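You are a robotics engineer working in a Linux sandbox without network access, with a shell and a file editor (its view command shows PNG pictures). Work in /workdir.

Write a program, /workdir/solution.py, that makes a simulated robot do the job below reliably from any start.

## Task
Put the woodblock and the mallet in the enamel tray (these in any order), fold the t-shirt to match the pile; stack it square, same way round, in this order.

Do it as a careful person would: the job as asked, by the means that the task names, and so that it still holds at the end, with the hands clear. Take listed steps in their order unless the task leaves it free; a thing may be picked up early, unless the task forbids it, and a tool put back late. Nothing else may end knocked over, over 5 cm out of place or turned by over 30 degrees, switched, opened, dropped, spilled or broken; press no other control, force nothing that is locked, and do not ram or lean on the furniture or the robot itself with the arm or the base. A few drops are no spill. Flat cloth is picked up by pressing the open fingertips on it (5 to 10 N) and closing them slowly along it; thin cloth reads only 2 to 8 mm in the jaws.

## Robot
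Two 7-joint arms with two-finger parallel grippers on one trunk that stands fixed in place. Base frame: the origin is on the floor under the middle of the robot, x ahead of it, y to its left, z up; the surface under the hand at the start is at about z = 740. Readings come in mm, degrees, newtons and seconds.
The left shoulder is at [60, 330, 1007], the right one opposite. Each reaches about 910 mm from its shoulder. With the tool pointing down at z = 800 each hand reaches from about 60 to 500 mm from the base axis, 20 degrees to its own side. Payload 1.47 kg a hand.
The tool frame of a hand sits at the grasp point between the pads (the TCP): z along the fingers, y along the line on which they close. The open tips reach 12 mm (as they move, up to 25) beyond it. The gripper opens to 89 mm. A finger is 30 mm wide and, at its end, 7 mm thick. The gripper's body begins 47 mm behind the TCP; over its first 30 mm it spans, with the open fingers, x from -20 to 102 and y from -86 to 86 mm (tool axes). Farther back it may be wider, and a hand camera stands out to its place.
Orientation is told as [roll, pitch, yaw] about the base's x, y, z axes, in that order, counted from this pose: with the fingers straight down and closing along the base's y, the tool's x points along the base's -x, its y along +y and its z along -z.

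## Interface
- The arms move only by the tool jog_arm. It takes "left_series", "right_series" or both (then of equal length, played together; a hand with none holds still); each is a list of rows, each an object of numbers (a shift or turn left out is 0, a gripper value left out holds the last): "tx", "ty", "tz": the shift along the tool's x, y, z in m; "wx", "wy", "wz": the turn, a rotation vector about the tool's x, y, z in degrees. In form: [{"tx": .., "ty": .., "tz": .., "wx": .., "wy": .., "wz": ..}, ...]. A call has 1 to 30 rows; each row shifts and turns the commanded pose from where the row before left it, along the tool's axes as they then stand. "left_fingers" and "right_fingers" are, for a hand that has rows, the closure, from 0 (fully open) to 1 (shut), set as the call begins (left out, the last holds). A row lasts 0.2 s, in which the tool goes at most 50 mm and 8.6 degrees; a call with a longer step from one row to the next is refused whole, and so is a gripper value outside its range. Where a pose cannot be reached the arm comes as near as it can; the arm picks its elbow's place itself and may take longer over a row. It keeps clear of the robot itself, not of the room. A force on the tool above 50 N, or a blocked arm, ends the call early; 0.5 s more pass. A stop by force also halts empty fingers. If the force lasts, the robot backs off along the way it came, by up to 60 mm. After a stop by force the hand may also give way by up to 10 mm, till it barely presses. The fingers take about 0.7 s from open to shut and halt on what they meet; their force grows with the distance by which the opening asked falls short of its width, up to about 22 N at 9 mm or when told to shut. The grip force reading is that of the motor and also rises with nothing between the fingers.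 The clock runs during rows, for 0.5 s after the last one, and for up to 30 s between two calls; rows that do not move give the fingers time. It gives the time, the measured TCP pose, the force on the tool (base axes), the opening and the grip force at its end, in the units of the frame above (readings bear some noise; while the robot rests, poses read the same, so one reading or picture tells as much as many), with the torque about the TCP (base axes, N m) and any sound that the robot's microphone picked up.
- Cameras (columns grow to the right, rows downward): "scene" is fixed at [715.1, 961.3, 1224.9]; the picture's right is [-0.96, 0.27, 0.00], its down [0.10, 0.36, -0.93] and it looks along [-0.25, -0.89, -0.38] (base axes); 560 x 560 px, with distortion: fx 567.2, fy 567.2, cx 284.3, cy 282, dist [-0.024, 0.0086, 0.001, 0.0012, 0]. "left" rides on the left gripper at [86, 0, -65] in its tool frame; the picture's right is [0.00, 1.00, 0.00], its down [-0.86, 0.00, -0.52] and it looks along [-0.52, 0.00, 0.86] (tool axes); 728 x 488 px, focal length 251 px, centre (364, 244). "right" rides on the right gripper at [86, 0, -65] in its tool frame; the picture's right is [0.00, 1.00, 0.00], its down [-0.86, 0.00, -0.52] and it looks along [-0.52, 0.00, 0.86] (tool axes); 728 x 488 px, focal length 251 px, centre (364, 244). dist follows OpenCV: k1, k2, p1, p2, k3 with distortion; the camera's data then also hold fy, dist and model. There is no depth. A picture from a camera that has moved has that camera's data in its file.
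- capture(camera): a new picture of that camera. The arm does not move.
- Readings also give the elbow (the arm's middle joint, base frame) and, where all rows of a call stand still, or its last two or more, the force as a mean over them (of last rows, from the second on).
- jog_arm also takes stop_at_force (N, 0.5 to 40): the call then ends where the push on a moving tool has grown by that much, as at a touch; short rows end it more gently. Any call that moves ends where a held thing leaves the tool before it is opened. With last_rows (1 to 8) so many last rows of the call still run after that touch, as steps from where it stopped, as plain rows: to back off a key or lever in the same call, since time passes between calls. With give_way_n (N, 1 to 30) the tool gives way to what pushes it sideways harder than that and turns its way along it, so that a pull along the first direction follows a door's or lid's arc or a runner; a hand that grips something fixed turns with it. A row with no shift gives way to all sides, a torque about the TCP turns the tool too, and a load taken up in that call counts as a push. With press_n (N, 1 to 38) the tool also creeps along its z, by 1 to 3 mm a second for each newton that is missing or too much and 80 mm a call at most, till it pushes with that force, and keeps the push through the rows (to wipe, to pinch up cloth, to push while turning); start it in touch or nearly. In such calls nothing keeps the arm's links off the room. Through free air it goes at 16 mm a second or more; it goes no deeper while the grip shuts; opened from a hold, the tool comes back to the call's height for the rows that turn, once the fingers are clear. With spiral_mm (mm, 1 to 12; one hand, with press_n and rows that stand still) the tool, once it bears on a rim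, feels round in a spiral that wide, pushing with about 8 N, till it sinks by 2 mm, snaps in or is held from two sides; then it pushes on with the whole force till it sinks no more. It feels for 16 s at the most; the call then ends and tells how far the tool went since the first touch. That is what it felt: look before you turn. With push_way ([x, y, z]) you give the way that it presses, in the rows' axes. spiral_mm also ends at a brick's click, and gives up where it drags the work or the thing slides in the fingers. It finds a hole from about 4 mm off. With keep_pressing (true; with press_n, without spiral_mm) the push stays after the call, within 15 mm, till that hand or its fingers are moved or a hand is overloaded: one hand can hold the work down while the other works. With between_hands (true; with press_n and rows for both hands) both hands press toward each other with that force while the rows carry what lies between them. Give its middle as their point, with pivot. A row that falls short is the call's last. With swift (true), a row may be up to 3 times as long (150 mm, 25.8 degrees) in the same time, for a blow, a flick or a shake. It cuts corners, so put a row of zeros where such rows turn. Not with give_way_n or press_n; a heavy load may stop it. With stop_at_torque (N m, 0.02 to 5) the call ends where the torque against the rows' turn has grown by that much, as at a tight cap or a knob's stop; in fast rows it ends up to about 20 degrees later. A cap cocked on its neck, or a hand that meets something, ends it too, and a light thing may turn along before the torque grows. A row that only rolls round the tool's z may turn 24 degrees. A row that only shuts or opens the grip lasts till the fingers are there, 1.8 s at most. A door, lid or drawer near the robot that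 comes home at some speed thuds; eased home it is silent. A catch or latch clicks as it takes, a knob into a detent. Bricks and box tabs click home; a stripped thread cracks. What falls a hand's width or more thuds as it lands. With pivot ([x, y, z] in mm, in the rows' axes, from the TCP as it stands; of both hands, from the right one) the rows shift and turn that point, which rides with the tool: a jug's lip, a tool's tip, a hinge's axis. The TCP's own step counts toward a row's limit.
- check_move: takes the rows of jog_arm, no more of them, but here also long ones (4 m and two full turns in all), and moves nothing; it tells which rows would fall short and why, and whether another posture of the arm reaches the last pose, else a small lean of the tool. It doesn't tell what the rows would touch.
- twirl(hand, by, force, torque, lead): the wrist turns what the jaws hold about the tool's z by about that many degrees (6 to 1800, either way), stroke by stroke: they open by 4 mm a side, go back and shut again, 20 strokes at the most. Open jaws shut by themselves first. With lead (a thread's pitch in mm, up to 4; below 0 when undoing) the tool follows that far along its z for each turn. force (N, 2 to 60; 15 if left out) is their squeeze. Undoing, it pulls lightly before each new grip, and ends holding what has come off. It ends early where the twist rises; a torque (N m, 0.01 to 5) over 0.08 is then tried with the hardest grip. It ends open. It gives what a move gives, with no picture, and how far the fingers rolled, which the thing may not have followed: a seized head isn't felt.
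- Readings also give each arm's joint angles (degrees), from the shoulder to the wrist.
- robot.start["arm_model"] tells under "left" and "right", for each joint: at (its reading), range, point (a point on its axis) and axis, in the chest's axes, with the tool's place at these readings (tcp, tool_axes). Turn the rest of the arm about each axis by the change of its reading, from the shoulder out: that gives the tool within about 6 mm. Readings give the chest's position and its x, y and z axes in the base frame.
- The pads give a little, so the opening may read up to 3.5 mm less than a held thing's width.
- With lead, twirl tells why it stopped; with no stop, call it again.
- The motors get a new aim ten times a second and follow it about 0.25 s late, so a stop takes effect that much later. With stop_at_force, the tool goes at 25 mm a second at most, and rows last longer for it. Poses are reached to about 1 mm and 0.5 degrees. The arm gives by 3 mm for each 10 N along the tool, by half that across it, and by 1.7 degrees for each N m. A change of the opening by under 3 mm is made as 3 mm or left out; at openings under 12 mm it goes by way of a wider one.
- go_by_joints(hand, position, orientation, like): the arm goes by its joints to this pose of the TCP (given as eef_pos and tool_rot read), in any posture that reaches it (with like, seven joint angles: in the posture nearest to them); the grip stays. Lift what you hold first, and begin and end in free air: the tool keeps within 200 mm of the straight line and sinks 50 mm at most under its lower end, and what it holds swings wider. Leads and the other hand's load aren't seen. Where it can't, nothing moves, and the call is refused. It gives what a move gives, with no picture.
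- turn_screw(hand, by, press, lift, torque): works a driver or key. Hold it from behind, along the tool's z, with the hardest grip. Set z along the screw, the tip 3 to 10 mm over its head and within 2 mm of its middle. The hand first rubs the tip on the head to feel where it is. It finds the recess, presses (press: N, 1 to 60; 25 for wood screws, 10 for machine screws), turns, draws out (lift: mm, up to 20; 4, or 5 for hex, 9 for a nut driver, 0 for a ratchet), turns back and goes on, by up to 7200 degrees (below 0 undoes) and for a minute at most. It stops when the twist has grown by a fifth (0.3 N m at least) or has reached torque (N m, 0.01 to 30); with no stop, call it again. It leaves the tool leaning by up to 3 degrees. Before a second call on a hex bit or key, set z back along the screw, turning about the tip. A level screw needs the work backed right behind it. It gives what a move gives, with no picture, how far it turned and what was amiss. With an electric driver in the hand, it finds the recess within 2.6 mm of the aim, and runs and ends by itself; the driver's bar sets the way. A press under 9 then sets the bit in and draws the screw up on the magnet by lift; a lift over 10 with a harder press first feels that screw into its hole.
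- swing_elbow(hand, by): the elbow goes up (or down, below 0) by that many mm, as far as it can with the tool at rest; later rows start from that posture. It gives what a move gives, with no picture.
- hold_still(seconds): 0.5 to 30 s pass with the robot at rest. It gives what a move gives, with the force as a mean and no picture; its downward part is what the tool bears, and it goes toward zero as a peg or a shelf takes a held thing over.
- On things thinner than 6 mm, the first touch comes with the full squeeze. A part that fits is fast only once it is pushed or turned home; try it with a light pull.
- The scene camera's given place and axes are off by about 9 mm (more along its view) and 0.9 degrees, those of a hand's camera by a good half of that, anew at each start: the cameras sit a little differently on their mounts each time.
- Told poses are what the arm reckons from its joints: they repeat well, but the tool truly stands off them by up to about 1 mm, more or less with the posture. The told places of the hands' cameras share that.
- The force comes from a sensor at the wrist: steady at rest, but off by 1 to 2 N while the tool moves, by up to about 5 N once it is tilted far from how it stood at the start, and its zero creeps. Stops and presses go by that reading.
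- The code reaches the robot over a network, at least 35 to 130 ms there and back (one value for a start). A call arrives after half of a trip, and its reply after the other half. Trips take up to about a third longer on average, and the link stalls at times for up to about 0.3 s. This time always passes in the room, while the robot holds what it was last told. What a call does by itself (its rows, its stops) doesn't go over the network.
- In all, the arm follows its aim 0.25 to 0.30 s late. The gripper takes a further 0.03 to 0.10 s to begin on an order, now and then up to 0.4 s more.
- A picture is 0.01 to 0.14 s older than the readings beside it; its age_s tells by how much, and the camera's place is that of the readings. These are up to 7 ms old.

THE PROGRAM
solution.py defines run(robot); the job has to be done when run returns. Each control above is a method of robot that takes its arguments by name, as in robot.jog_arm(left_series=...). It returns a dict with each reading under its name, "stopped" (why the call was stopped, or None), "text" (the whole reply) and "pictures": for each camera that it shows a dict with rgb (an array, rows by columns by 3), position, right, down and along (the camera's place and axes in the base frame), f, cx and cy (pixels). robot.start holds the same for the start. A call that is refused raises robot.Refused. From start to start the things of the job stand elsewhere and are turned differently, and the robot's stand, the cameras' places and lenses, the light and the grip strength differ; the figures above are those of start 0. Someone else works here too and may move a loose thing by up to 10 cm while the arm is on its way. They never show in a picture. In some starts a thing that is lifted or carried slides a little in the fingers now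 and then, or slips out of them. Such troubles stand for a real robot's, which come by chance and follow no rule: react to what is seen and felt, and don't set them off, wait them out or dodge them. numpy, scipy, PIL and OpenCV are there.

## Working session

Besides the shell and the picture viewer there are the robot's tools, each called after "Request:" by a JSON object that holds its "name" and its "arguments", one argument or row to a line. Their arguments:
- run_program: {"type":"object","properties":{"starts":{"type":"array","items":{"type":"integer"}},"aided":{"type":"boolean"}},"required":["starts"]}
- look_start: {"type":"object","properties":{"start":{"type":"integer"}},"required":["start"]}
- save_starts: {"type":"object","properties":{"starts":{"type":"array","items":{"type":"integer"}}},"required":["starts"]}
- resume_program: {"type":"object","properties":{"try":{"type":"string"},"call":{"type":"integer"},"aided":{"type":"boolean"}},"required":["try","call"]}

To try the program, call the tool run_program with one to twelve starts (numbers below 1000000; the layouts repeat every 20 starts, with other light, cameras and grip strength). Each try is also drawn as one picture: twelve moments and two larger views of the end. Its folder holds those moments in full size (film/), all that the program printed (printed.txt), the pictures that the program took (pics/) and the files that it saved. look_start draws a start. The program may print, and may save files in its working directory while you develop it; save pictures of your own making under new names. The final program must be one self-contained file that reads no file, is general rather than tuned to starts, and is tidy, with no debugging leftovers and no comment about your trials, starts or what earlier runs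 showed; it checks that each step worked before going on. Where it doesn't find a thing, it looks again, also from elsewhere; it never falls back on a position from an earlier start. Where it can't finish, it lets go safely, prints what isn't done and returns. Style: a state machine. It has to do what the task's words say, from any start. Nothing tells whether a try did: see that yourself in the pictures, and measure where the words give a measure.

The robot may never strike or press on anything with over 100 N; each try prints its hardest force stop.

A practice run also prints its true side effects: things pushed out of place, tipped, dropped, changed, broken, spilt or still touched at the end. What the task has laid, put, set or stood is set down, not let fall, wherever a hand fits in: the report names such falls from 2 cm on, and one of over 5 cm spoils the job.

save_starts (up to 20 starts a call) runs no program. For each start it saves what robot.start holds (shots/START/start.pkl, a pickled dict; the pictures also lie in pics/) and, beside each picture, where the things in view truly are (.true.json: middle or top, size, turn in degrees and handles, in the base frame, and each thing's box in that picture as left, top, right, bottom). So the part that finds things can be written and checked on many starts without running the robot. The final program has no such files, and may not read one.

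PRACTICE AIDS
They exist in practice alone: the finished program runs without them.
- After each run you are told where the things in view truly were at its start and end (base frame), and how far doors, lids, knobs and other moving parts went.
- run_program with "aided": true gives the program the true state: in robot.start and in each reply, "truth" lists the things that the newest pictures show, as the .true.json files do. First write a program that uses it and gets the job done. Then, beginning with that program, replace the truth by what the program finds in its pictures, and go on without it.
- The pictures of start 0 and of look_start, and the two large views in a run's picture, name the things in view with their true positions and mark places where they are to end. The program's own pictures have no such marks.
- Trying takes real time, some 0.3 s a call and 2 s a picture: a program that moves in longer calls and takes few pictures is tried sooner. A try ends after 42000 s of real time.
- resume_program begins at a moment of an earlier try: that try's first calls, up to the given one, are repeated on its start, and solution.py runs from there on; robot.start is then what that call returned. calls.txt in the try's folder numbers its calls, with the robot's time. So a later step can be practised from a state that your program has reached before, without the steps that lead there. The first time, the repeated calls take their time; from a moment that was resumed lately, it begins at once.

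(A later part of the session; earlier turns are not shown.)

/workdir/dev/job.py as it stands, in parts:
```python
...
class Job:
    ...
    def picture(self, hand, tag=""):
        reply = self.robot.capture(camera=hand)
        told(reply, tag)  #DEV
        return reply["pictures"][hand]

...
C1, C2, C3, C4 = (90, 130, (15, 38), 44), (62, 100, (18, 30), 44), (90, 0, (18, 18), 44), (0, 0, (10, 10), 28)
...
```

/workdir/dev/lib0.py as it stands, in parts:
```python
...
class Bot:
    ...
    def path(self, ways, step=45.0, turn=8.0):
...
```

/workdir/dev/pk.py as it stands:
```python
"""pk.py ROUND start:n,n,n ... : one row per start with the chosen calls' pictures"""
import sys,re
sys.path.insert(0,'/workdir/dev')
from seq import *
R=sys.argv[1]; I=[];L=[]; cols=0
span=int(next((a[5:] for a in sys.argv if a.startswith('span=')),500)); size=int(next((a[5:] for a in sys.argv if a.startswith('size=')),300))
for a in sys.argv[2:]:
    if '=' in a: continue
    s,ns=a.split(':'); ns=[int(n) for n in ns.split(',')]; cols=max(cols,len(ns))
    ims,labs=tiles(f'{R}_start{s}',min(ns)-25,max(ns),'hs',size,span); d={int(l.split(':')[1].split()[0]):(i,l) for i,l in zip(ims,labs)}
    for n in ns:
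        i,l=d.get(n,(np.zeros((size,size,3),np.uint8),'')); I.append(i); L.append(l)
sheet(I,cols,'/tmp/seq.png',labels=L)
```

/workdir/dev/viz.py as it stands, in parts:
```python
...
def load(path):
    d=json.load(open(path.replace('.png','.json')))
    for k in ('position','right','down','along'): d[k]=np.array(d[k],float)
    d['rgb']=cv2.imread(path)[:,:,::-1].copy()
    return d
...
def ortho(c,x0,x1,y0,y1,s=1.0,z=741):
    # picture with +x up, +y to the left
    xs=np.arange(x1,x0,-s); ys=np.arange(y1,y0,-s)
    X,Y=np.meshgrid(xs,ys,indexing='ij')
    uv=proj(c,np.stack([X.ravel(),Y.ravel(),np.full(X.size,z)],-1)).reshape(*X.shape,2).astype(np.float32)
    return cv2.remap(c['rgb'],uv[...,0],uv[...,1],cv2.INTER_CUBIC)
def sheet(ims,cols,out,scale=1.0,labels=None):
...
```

View /tmp/a.png

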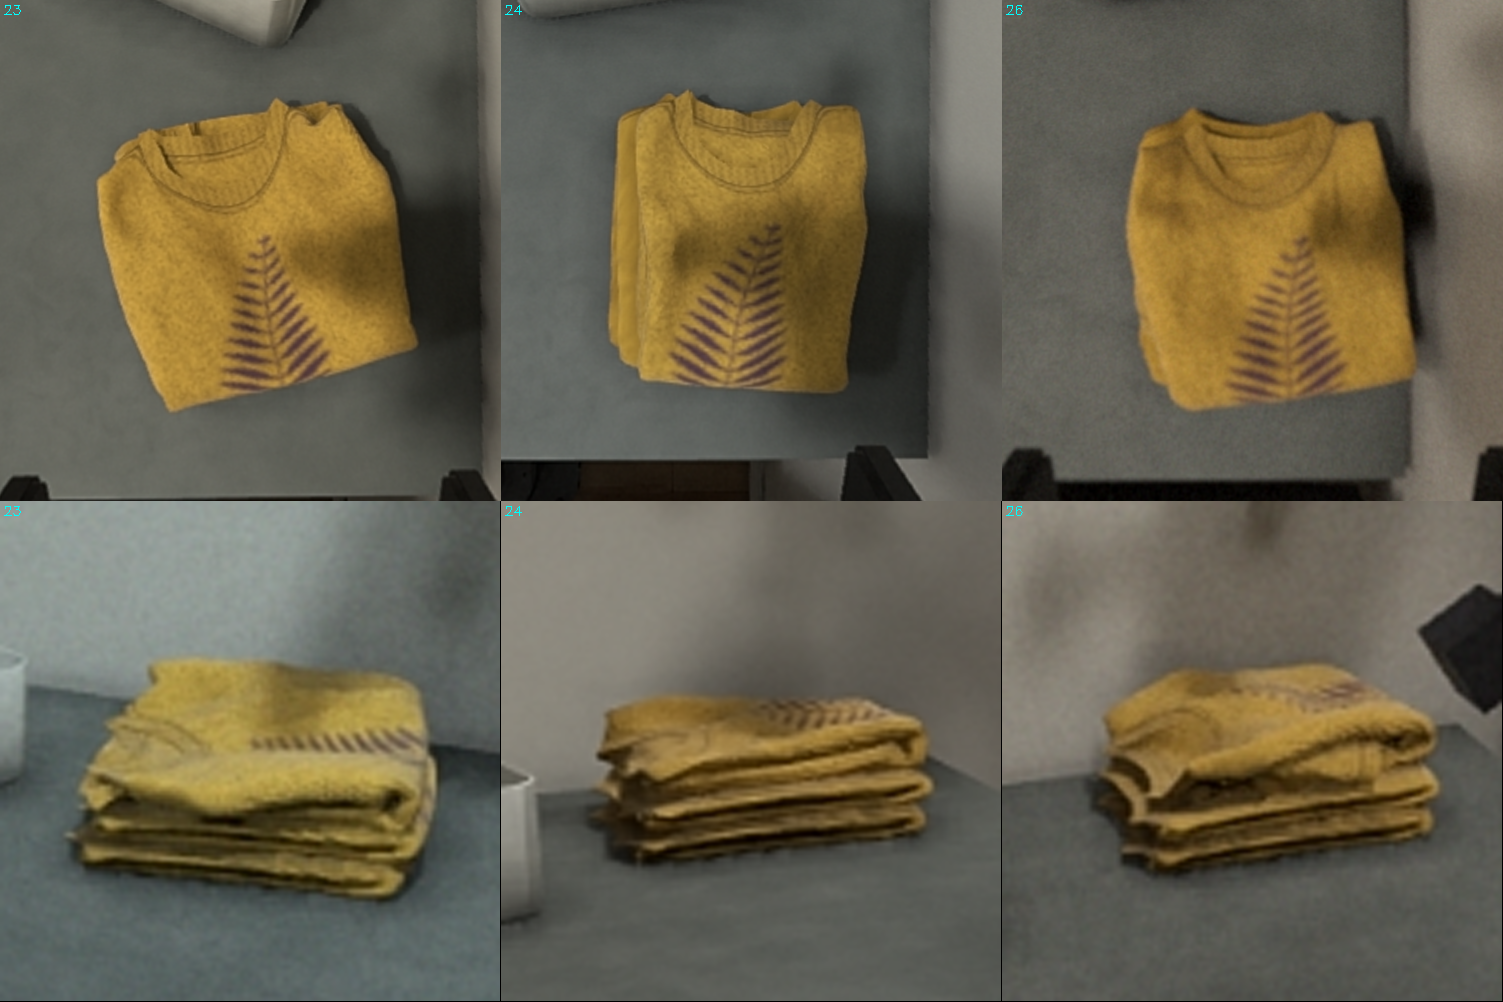

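```bash
cd /workdir; python3 - <<'E'
import json,glob,sys
sys.path.insert(0,'/workdir/dev')
from viz import *
j=json.load(open('shots/0/pics/000_scene.true.json')); print(j.keys())
k=[k for k in j if isinstance(j[k],list) and j[k] and isinstance(j[k][0],dict)][0]
for n in (0,3,4,6,11):
    for t in json.load(open(f'shots/{n}/pics/000_scene.true.json'))[k]:
        if 'folded' in t['name']: print(n,t)
print([t for t in j[k] if t['name']=='yellow t-shirt']); print({a:b for a,b in j.items() if a!=k})
I=[];L=[]
for s,n,c,a in ((23,63,(463,-288),10),(24,51,(489,-463),-4),(26,51,(400,-361),-1)):
    p=load(f'/workdir/runs/008_start{s}/pics/{n:03d}_right.png'); im=ortho(p,c[0]-150,c[0]+150,c[1]-150,c[1]+150,0.6,778)
    R=np.array([[np.cos(np.radians(a)),-np.sin(np.radians(a))],[np.sin(np.radians(a)),np.cos(np.radians(a))]])
    q=np.array([[114.5,94.5],[114.5,-94.5],[-114.5,-94.5],[-114.5,94.5]])@R.T
    cv2.polylines(im,[np.int32(np.c_[(150-q[:,1])/0.6,(150-q[:,0])/0.6])],True,(0,255,255),1)
    I.append(im); L.append(str(s))
sheet(I,3,'/tmp/c.png',labels=L)
E
```

```text
dict_keys(['time_s', 'things'])
0 {'name': 'folded yellow t-shirt', 'centre': [540.0, -437.0, 771.0], 'size': [189.0, 229.0, 21.0], 'yaw': -81.0, 'tilt': 0, 'foot_top_z': [761.0, 782.0], 'box': [162, 221, 256, 254]}
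0 {'name': 'folded yellow t-shirt', 'centre': [552.0, -426.0, 750.0], 'size': [189.0, 229.0, 21.0], 'yaw': -83.0, 'tilt': 0, 'foot_top_z': [738.0, 762.0], 'box': [161, 240, 255, 262]}
3 {'name': 'folded yellow t-shirt', 'centre': [463.0, -288.0, 771.0], 'size': [189.0, 229.0, 21.0], 'yaw': -80.0, 'tilt': 0, 'foot_top_z': [761.0, 782.0], 'box': [199, 198, 293, 233]}
3 {'name': 'folded yellow t-shirt', 'centre': [474.0, -276.0, 750.0], 'size': [189.0, 229.0, 21.0], 'yaw': -83.0, 'tilt': 0, 'foot_top_z': [738.0, 762.0], 'box': [197, 215, 291, 241]}
4 {'name': 'folded yellow t-shirt', 'centre': [489.0, -463.0, 771.0], 'size': [189.0, 229.0, 21.0], 'yaw': -94.0, 'tilt': 0, 'foot_top_z': [761.0, 782.0], 'box': [181, 241, 273, 266]}
4 {'name': 'folded yellow t-shirt', 'centre': [499.0, -463.0, 750.0], 'size': [189.0, 229.0, 21.0], 'yaw': -96.0, 'tilt': 0, 'foot_top_z': [738.0, 762.0], 'box': [178, 258, 270, 275]}
6 {'name': 'folded yellow t-shirt', 'centre': [400.0, -361.0, 771.0], 'size': [189.0, 229.0, 21.0], 'yaw': -91.0, 'tilt': 0, 'foot_top_z': [761.0, 782.0], 'box': [209, 186, 290, 216]}
6 {'name': 'folded yellow t-shirt', 'centre': [410.0, -359.0, 750.0], 'size': [189.0, 229.0, 21.0], 'yaw': -93.0, 'tilt': 0, 'foot_top_z': [738.0, 762.0], 'box': [206, 201, 288, 223]}
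11 {'name': 'folded yellow t-shirt', 'centre': [397.0, -268.0, 771.0], 'size': [189.0, 229.0, 21.0], 'yaw': -92.0, 'tilt': 0, 'foot_top_z': [761.0, 782.0], 'box': [192, 222, 290, 253]}
11 {'name': 'folded yellow t-shirt', 'centre': [407.0, -267.0, 750.0], 'size': [189.0, 229.0, 21.0], 'yaw': -95.0, 'tilt': 0, 'foot_top_z': [738.0, 762.0], 'box': [189, 239, 288, 262]}
[{'name': 'yellow t-shirt', 'centre': [538.0, -93.0, 771.0], 'corners': [[438.0, -47.0, 742.0], [608.0, -188.0, 747.0], [639.0, -142.0, 744.0], [487.0, 26.0, 750.0]], 'top_z': 849.0, 'own_corners': [[615.0, -86.0, 741.0], [543.0, -96.0, 741.0], [487.0, 8.0, 741.0], [592.0, -168.0, 741.0]], 'lies_open': 0.21, 'neck': [453.0, -69.0, 745.0], 'box': [183, 247, 286, 321]}]
{'time_s': 0.0}
```

View /tmp/c.png

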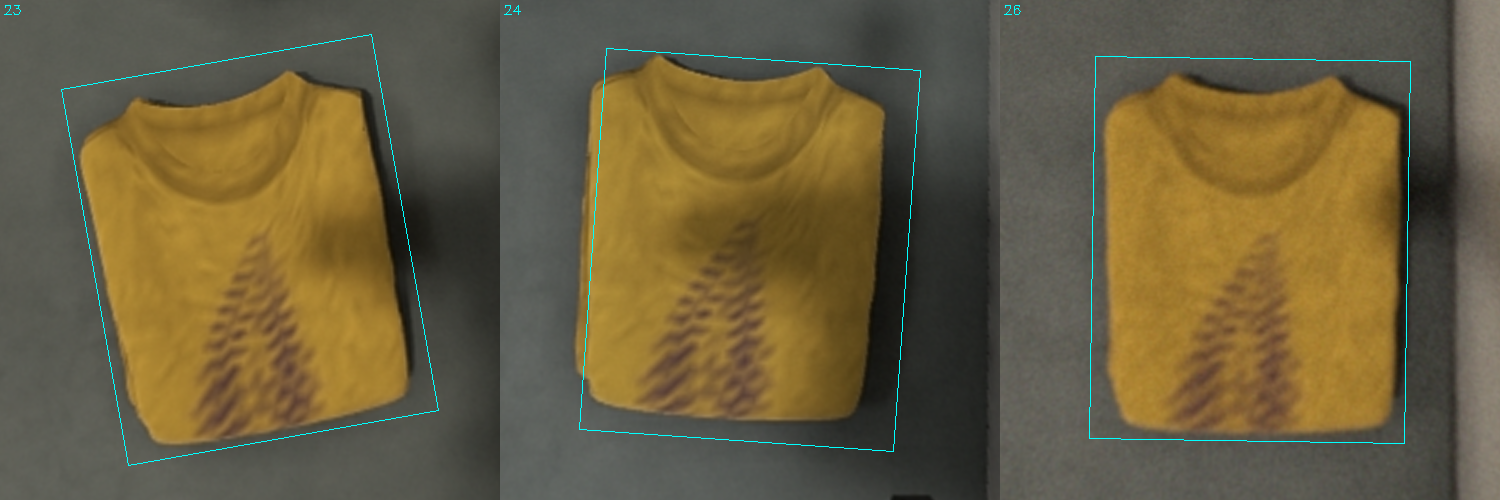

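```bash
cd /workdir; for s in 20 23 25 26 31 32; do echo "=== $s"; awk '/== open_by_tips/{p=1} /== fold_sides/{exit} p' runs/008_start$s/dev.log | awk '/== inspect/{q=1} q' | grep -v "like\|release\|==" | sed -E 's/ e\[[-0-9,]*\]//g; s/ rect .*//' | cut -c1-150; done; python3 dev/pk.py 008 20:75,94,106 23:88,107,120 25:76,95,109 26:78,97,113 31:78,98,111 32:76,95,111 span=560 size=420; python3 - <<'E'
import cv2,numpy as np
m=cv2.imread('/tmp/seq.png'); t=[m[r*420:(r+1)*420,c*420:(c+1)*420] for r in range(6) for c in range(2)]
cv2.imwrite('/tmp/a.png',np.vstack([np.hstack(t[i:i+4]) for i in (0,4,8)]))
E
```

```text
=== 20
   truth inspect own [[498,-161,748],[506,157,742],[739,213,749],[735,-186,756],[657,11,746]] top 783.0 open 0.63
   shirt area 93388 print 136 (array([506.,  -4.]), -2, 314, 277)
[  965|115.5] down      l:[524,139,742,223,0,0] F[0,0,5] w36.4 r:[515,-149,741,-227,0,0] F[0,0,5] w36.4
[ 1253|121.7] pinch     l:[525,138,742,223,0,0] F[1,-2,5] w4.0 r:[516,-148,742,-226,1,0] F[1,2,4] w2.8
[ 1383|125.1] lift2     l:[684,165,1236,225,29,-8] F[0,-1,-1] w3.6 r:[684,-124,1236,-225,30,9] F[0,1,0] w2.8
[ 1409|125.9] stretch   l:[684,171,1235,225,29,-8] F[0,-2,0] w3.6 r:[684,-130,1235,-225,29,10] F[0,3,0] w2.8
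[ 1565|130.1] lay2      l:[363,171,758,225,0,0] F[0,-2,0] w3.6 r:[364,-130,757,-225,0,0] F[0,3,0] w2.8
   truth inspect own [[350,-129,748],[322,155,744],[624,191,746],[641,-144,749],[748,39,742]] top 768.0 open 0.92
   shirt area 139364 print 0 (array([336.,   8.]), 3, 288, 429)
=== 23
   truth inspect own [[461,-66,751],[456,250,742],[694,313,749],[687,-88,753],[617,111,746]] top 787.0 open 0.61
   shirt area 92900 print 144 (array([462.,  90.]), 1, 315, 272)
[  918|125.5] down      l:[473,236,742,226,0,0] F[0,-1,7] w36.4 r:[479,-54,742,-224,0,0] F[0,0,4] w35.7
[  980|127.3] pinch     l:[474,235,742,226,1,0] F[2,-1,6] w3.1 r:[480,-53,742,-224,0,0] F[1,1,4] w3.5
[ 1121|131.5] lift2     l:[645,265,1234,225,22,-2] F[0,-1,0] w3.1 r:[645,-26,1235,-225,28,15] F[0,1,0] w3.1
[ 1152|132.4] stretch   l:[646,272,1234,225,22,-2] F[0,-2,0] w3.1 r:[645,-32,1235,-225,28,14] F[0,3,0] w3.1
[ 1305|136.7] lay2      l:[325,270,756,225,-1,0] F[0,-2,0] w3.1 r:[325,-30,758,-225,0,0] F[0,2,0] w3.1
   truth inspect own [[302,-31,746],[313,284,742],[610,304,749],[603,-50,741],[717,126,742]] top 769.0 open 0.93
   shirt area 142472 print 0 (array([311., 126.]), -2, 308, 423)
=== 25
   truth inspect own [[638,290,751],[645,-29,743],[406,-89,757],[400,302,768],[477,113,746]] top 789.0 open 0.61
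   shirt area 92648 print 36 (array([642., 133.]), -179, 317, 275)
[  931|113.5] down      l:[628,279,742,136,0,0] F[0,0,6] w35.7 r:[634,-13,741,-134,0,0] F[0,0,3] w36.0
[  975|115.0] pinch     l:[628,278,742,136,0,0] F[-1,-1,6] w2.4 r:[633,-12,742,-133,0,1] F[-1,2,4] w3.1
[ 1136|119.2] lift2     l:[355,247,1235,135,0,0] F[0,-1,0] w2.4 r:[356,-46,1235,-135,0,0] F[0,1,-1] w3.1
[ 1165|120.0] stretch   l:[356,253,1234,135,0,0] F[0,-3,0] w2.4 r:[355,-52,1235,-135,0,0] F[0,3,-1] w3.1
[ 1303|124.1] lay2      l:[710,251,756,135,0,0] F[0,-2,0] w2.4 r:[710,-51,757,-135,2,1] F[0,3,0] w3.1
   truth inspect own [[725,268,751],[747,-33,742],[436,-53,747],[435,264,748],[318,90,742]] top 771.0 open 0.92
   shirt area 138316 print 0 (array([737., 121.]), -176, 303, 432)
=== 26
   truth inspect own [[454,-95,750],[450,223,743],[694,290,744],[696,-119,763],[615,83,746]] top 786.0 open 0.62
   shirt area 95520 print 124 (array([455.,  61.]), 1, 316, 281)
[ 1360|124.6] down      l:[464,206,742,226,0,0] F[-1,0,4] w36.0 r:[472,-84,741,-224,0,0] F[0,-1,6] w35.5
[ 1438|126.4] pinch     l:[466,205,742,226,1,0] F[0,-2,5] w3.1 r:[473,-83,742,-224,0,0] F[1,1,5] w2.4
[ 1584|130.5] lift2     l:[645,245,1235,225,22,-3] F[0,-1,0] w3.1 r:[645,-46,1235,-225,28,13] F[0,2,-1] w2.4
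[ 1610|131.4] stretch   l:[646,251,1234,225,22,-3] F[0,-2,-1] w3.1 r:[645,-53,1235,-225,27,13] F[0,3,-1] w2.4
[ 1753|135.8] lay2      l:[325,250,758,225,0,0] F[0,-2,0] w3.1 r:[325,-51,757,-225,0,0] F[0,2,0] w2.4
   truth inspect own [[316,-55,748],[293,236,747],[599,265,743],[596,-61,747],[718,105,743]] top 768.0 open 0.92
   shirt area 139960 print 0 (array([303.,  90.]), 3, 293, 431)
=== 31
   truth inspect own [[459,-60,748],[460,260,742],[696,322,749],[692,-70,766],[619,119,746]] top 786.0 open 0.61
   shirt area 89956 print 120 (array([462.,  99.]), 0, 316, 275)
[  890|111.6] down      l:[473,245,740,225,0,0] F[0,0,2] w36.0 r:[477,-46,742,-225,0,0] F[0,0,5] w35.6
[  912|112.4] down      l:[474,245,740,225,0,0] F[-1,0,4] w36.3 r:[477,-46,742,-225,0,0] F[-1,0,6] w36.0
[ 1150|118.6] pinch     l:[476,244,740,225,0,0] F[1,-2,5] w5.0 r:[478,-45,742,-224,0,0] F[0,2,6] w3.3
[ 1291|122.6] lift2     l:[645,276,1235,225,22,-2] F[0,-1,0] w3.3 r:[645,-17,1234,-225,28,15] F[-2,1,-1] w2.6
[ 1314|123.5] stretch   l:[645,282,1236,225,21,-2] F[0,-2,0] w3.3 r:[645,-23,1236,-225,28,15] F[-2,3,-1] w3.3
[ 1459|127.8] lay2      l:[325,281,757,225,-2,0] F[0,-2,0] w3.3 r:[325,-22,757,-225,0,0] F[0,2,0] w2.6
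   truth inspect own [[314,-23,749],[302,276,744],[604,289,747],[605,-35,745],[720,136,742]] top 769.0 open 0.92
   shirt area 138992 print 0 (array([304., 122.]), 1, 296, 427)
=== 32
   truth inspect own [[455,-30,750],[465,289,742],[701,341,751],[697,-52,762],[616,140,746]] top 787.0 open 0.61
   shirt area 90728 print 160 (array([461., 129.]), -2, 313, 276)
[  881|110.8] down      l:[480,273,742,223,0,0] F[0,0,4] w35.6 r:[470,-16,742,-227,0,0] F[0,0,4] w36.3
[ 1146|117.1] pinch     l:[481,272,742,223,0,-1] F[1,-2,5] w3.2 r:[471,-14,742,-226,1,0] F[1,2,6] w3.7
[ 1299|121.1] lift2     l:[646,295,1236,225,21,-1] F[0,-1,0] w3.2 r:[645,5,1234,-225,29,17] F[0,0,0] w3.7
[ 1323|122.0] stretch   l:[646,306,1235,225,21,-1] F[0,-4,0] w3.2 r:[645,-6,1234,-225,29,16] F[0,3,-1] w3.7
[ 1476|126.2] lay2      l:[327,305,758,225,-2,0] F[0,-3,0] w3.2 r:[326,-5,758,-225,0,0] F[0,3,0] w3.7
   truth inspect own [[320,-30,749],[282,242,753],[582,331,746],[601,-8,741],[711,168,742]] top 772.0 open 0.88
   shirt area 132788 print 0 (array([300., 107.]), 7, 273, 429)
```

View /tmp/a.png

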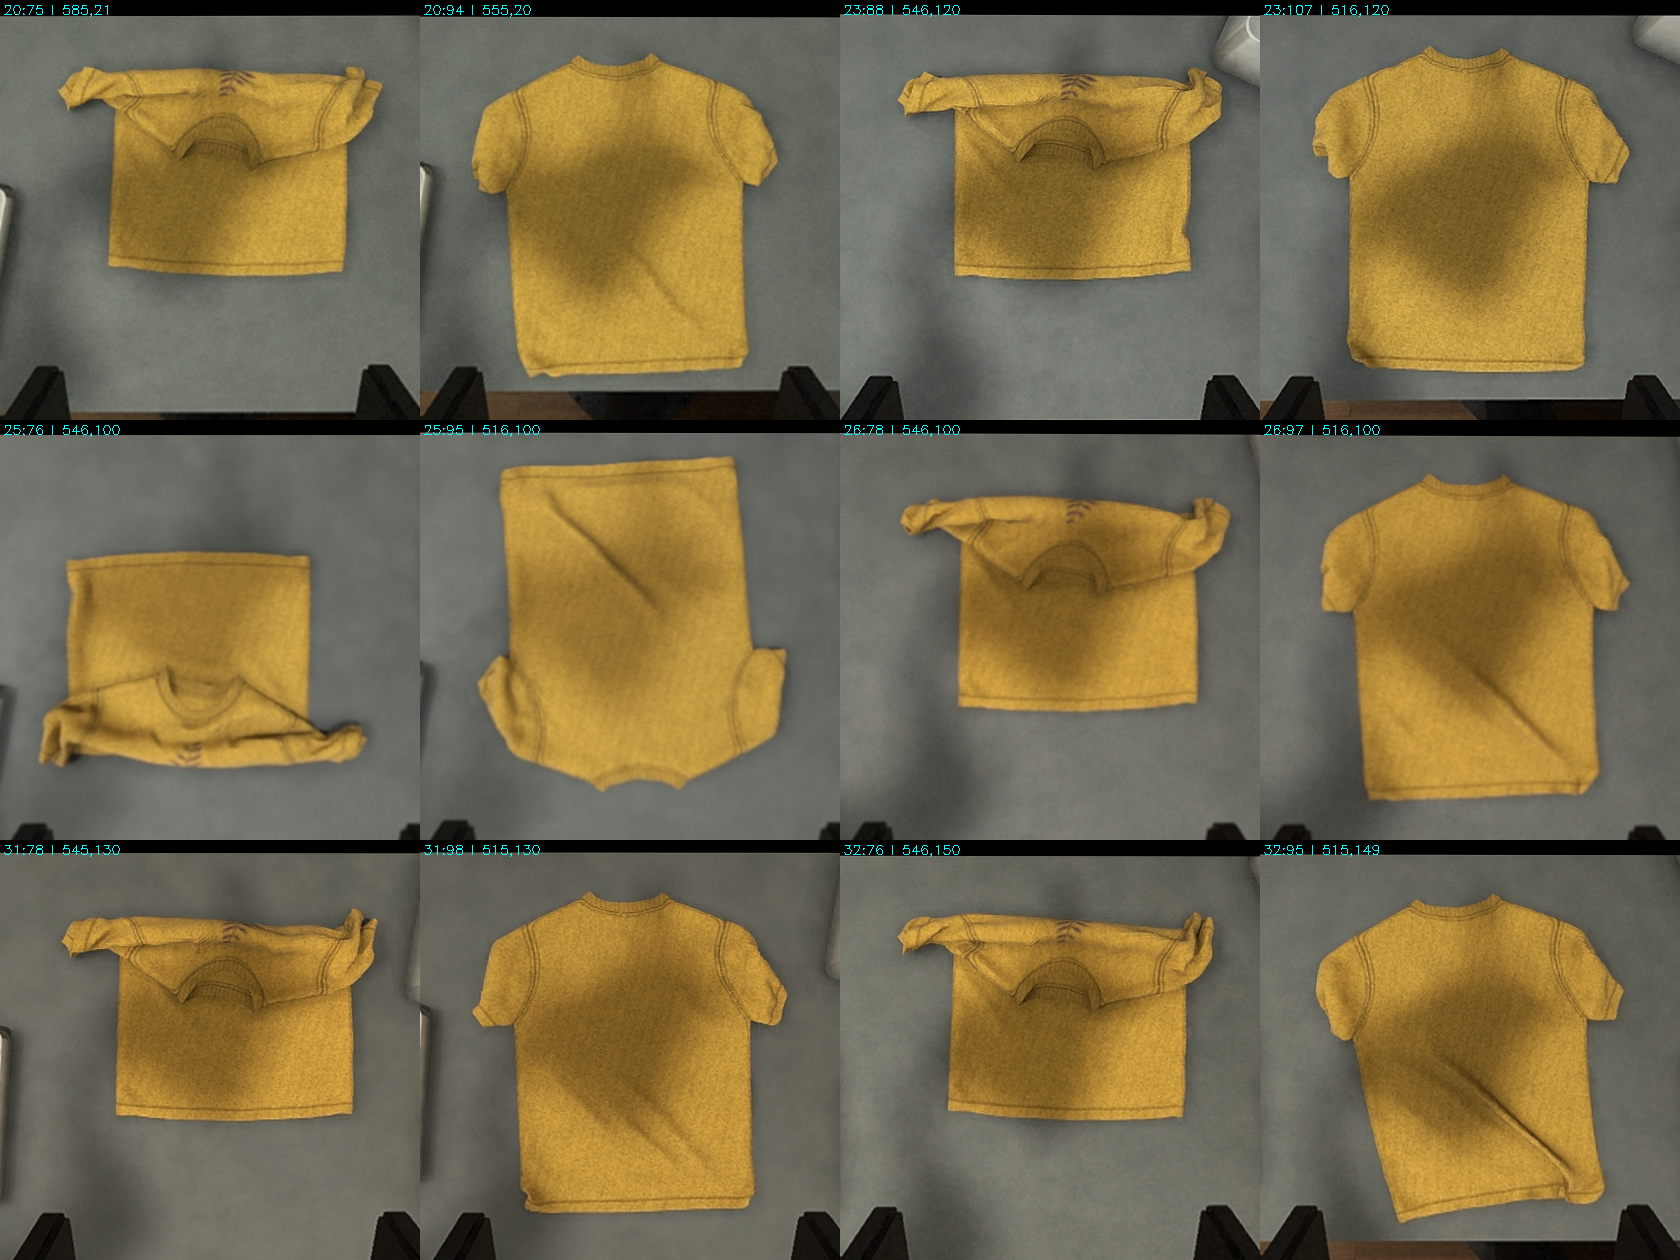

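```bash
cd /workdir; python3 - <<'E'
import sys; sys.path.insert(0,'/workdir/dev')
from viz import *
I=[];L=[]
for s,n in ((20,65),(26,68),(28,85),(30,66)):
    for k,h in enumerate(('left','right')):
        p=load(f'/workdir/runs/008_start{s}/pics/{n+k:03d}_{h}.png'); I.append(p['rgb']); L.append(f'{s} {h}')
sheet(I,4,'/tmp/a.png',0.6,L)
E
```

```text
(no output)
```

View /tmp/a.png

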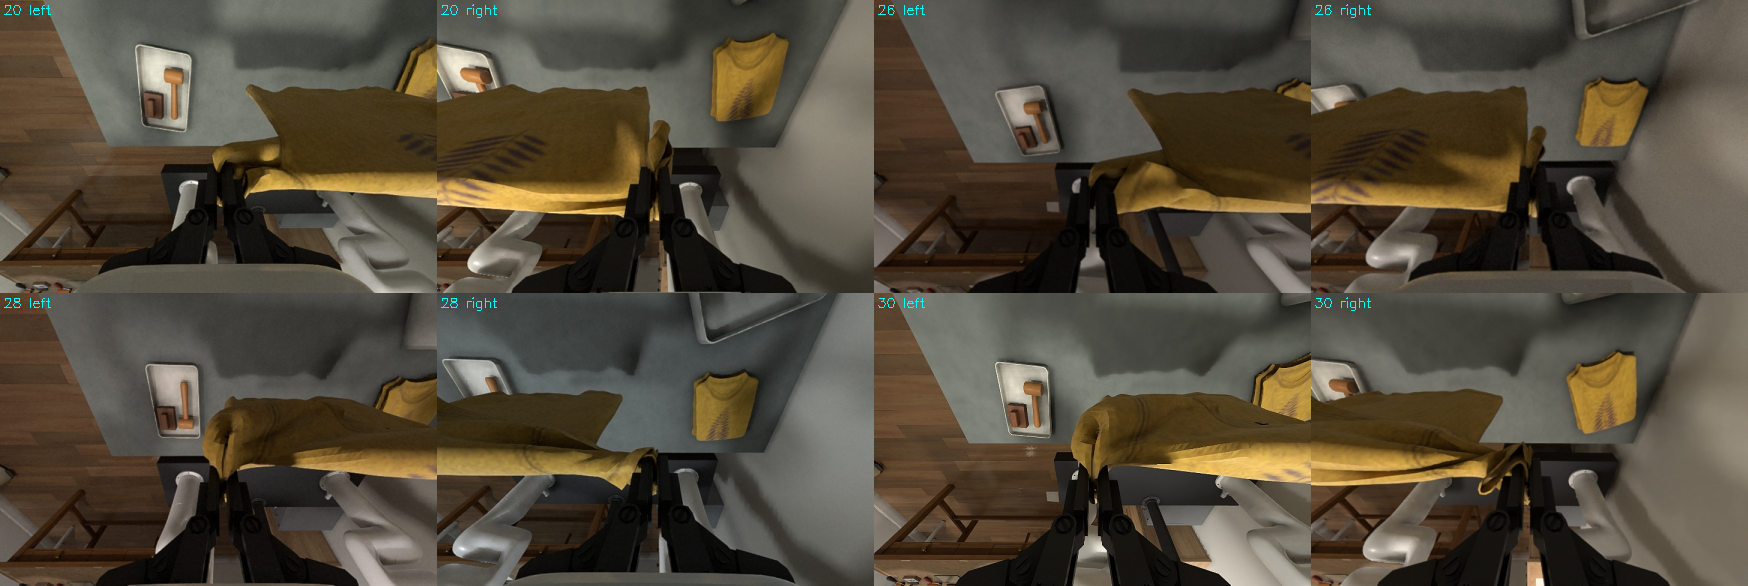

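```bash
cd /workdir; cp dev/job.py old/job_008.py; cp dev/vision.py old/vision_008.py
python3 - <<'E'
import sys; sys.path.insert(0,'/workdir/dev')
from viz import *
import glob,re
def print_share(picture):
    log = np.log(cv2.GaussianBlur(np.asarray(picture["rgb"], np.float32), (0, 0), 1) + 6)
    red, blue = log[..., 0] - log[..., 1], log[..., 2] - log[..., 1]
    red, blue = red - np.median(red[:100]), blue - np.median(blue[:100])
    yellow = (blue < -0.38) & (-blue > 1.65 * red)
    return yellow, red, blue
def disc(r): return cv2.getStructuringElement(cv2.MORPH_ELLIPSE,(2*r+1,2*r+1))
I=[]
for s,n in ((20,65),(21,63),(23,78),(24,67),(25,66),(26,68),(27,68),(28,85),(29,67),(30,66),(31,68),(32,66)):
    out=[]
    for k,h in enumerate(('left','right')):
        p=load(f'/workdir/runs/008_start{s}/pics/{n+k:03d}_{h}.png')
        y,red,blue=print_share(p)
        closed=cv2.morphologyEx(y.astype(np.uint8),cv2.MORPH_CLOSE,disc(14))>0
        inner=cv2.erode(closed.astype(np.uint8),disc(4))>0
        m=inner&~y&(red>0.18)
        cx=int(p['cx']); half=np.s_[:,cx+60:] if h=='left' else np.s_[:,:cx-60]
        out.append(int(m[half].sum()))
        if s in (20,28,24,27): v=p['rgb'].copy(); v[m]=(0,255,255); I.append(v)
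    print(s,'B' if s in (24,25,28,30) else 'A',out)
sheet(I,4,'/tmp/a.png',0.5)
E
```

```text
20 A [1613, 7441]
21 A [1428, 6773]
23 A [1036, 6641]
24 B [521, 0]
25 B [36, 14]
26 A [880, 7301]
27 A [1264, 6640]
28 B [244, 0]
29 A [1654, 8412]
30 B [918, 90]
31 A [917, 7847]
32 A [1347, 7949]
```

```bash
cd /workdir; ls; wc -l dev/*.py
```

```text
dev
old
pics
runs
shots
solution.py
start0
    18 dev/chroma.py
    30 dev/devlog.py
    17 dev/devtools.py
    52 dev/dry.py
    42 dev/e1.py
    41 dev/e2.py
   188 dev/e3.py
   520 dev/job.py
    41 dev/k1.py
    12 dev/key.py
    21 dev/kin.py
    14 dev/lab.py
   119 dev/lib0.py
    40 dev/mock.py
   112 dev/mock2.py
   114 dev/mock3.py
   251 dev/motion.py
    17 dev/mounts.py
    13 dev/pk.py
    26 dev/seq.py
    15 dev/show4.py
    17 dev/t1.py
    27 dev/t2.py
    12 dev/t3.py
   239 dev/vision.py
    26 dev/viz.py
  2024 total
```

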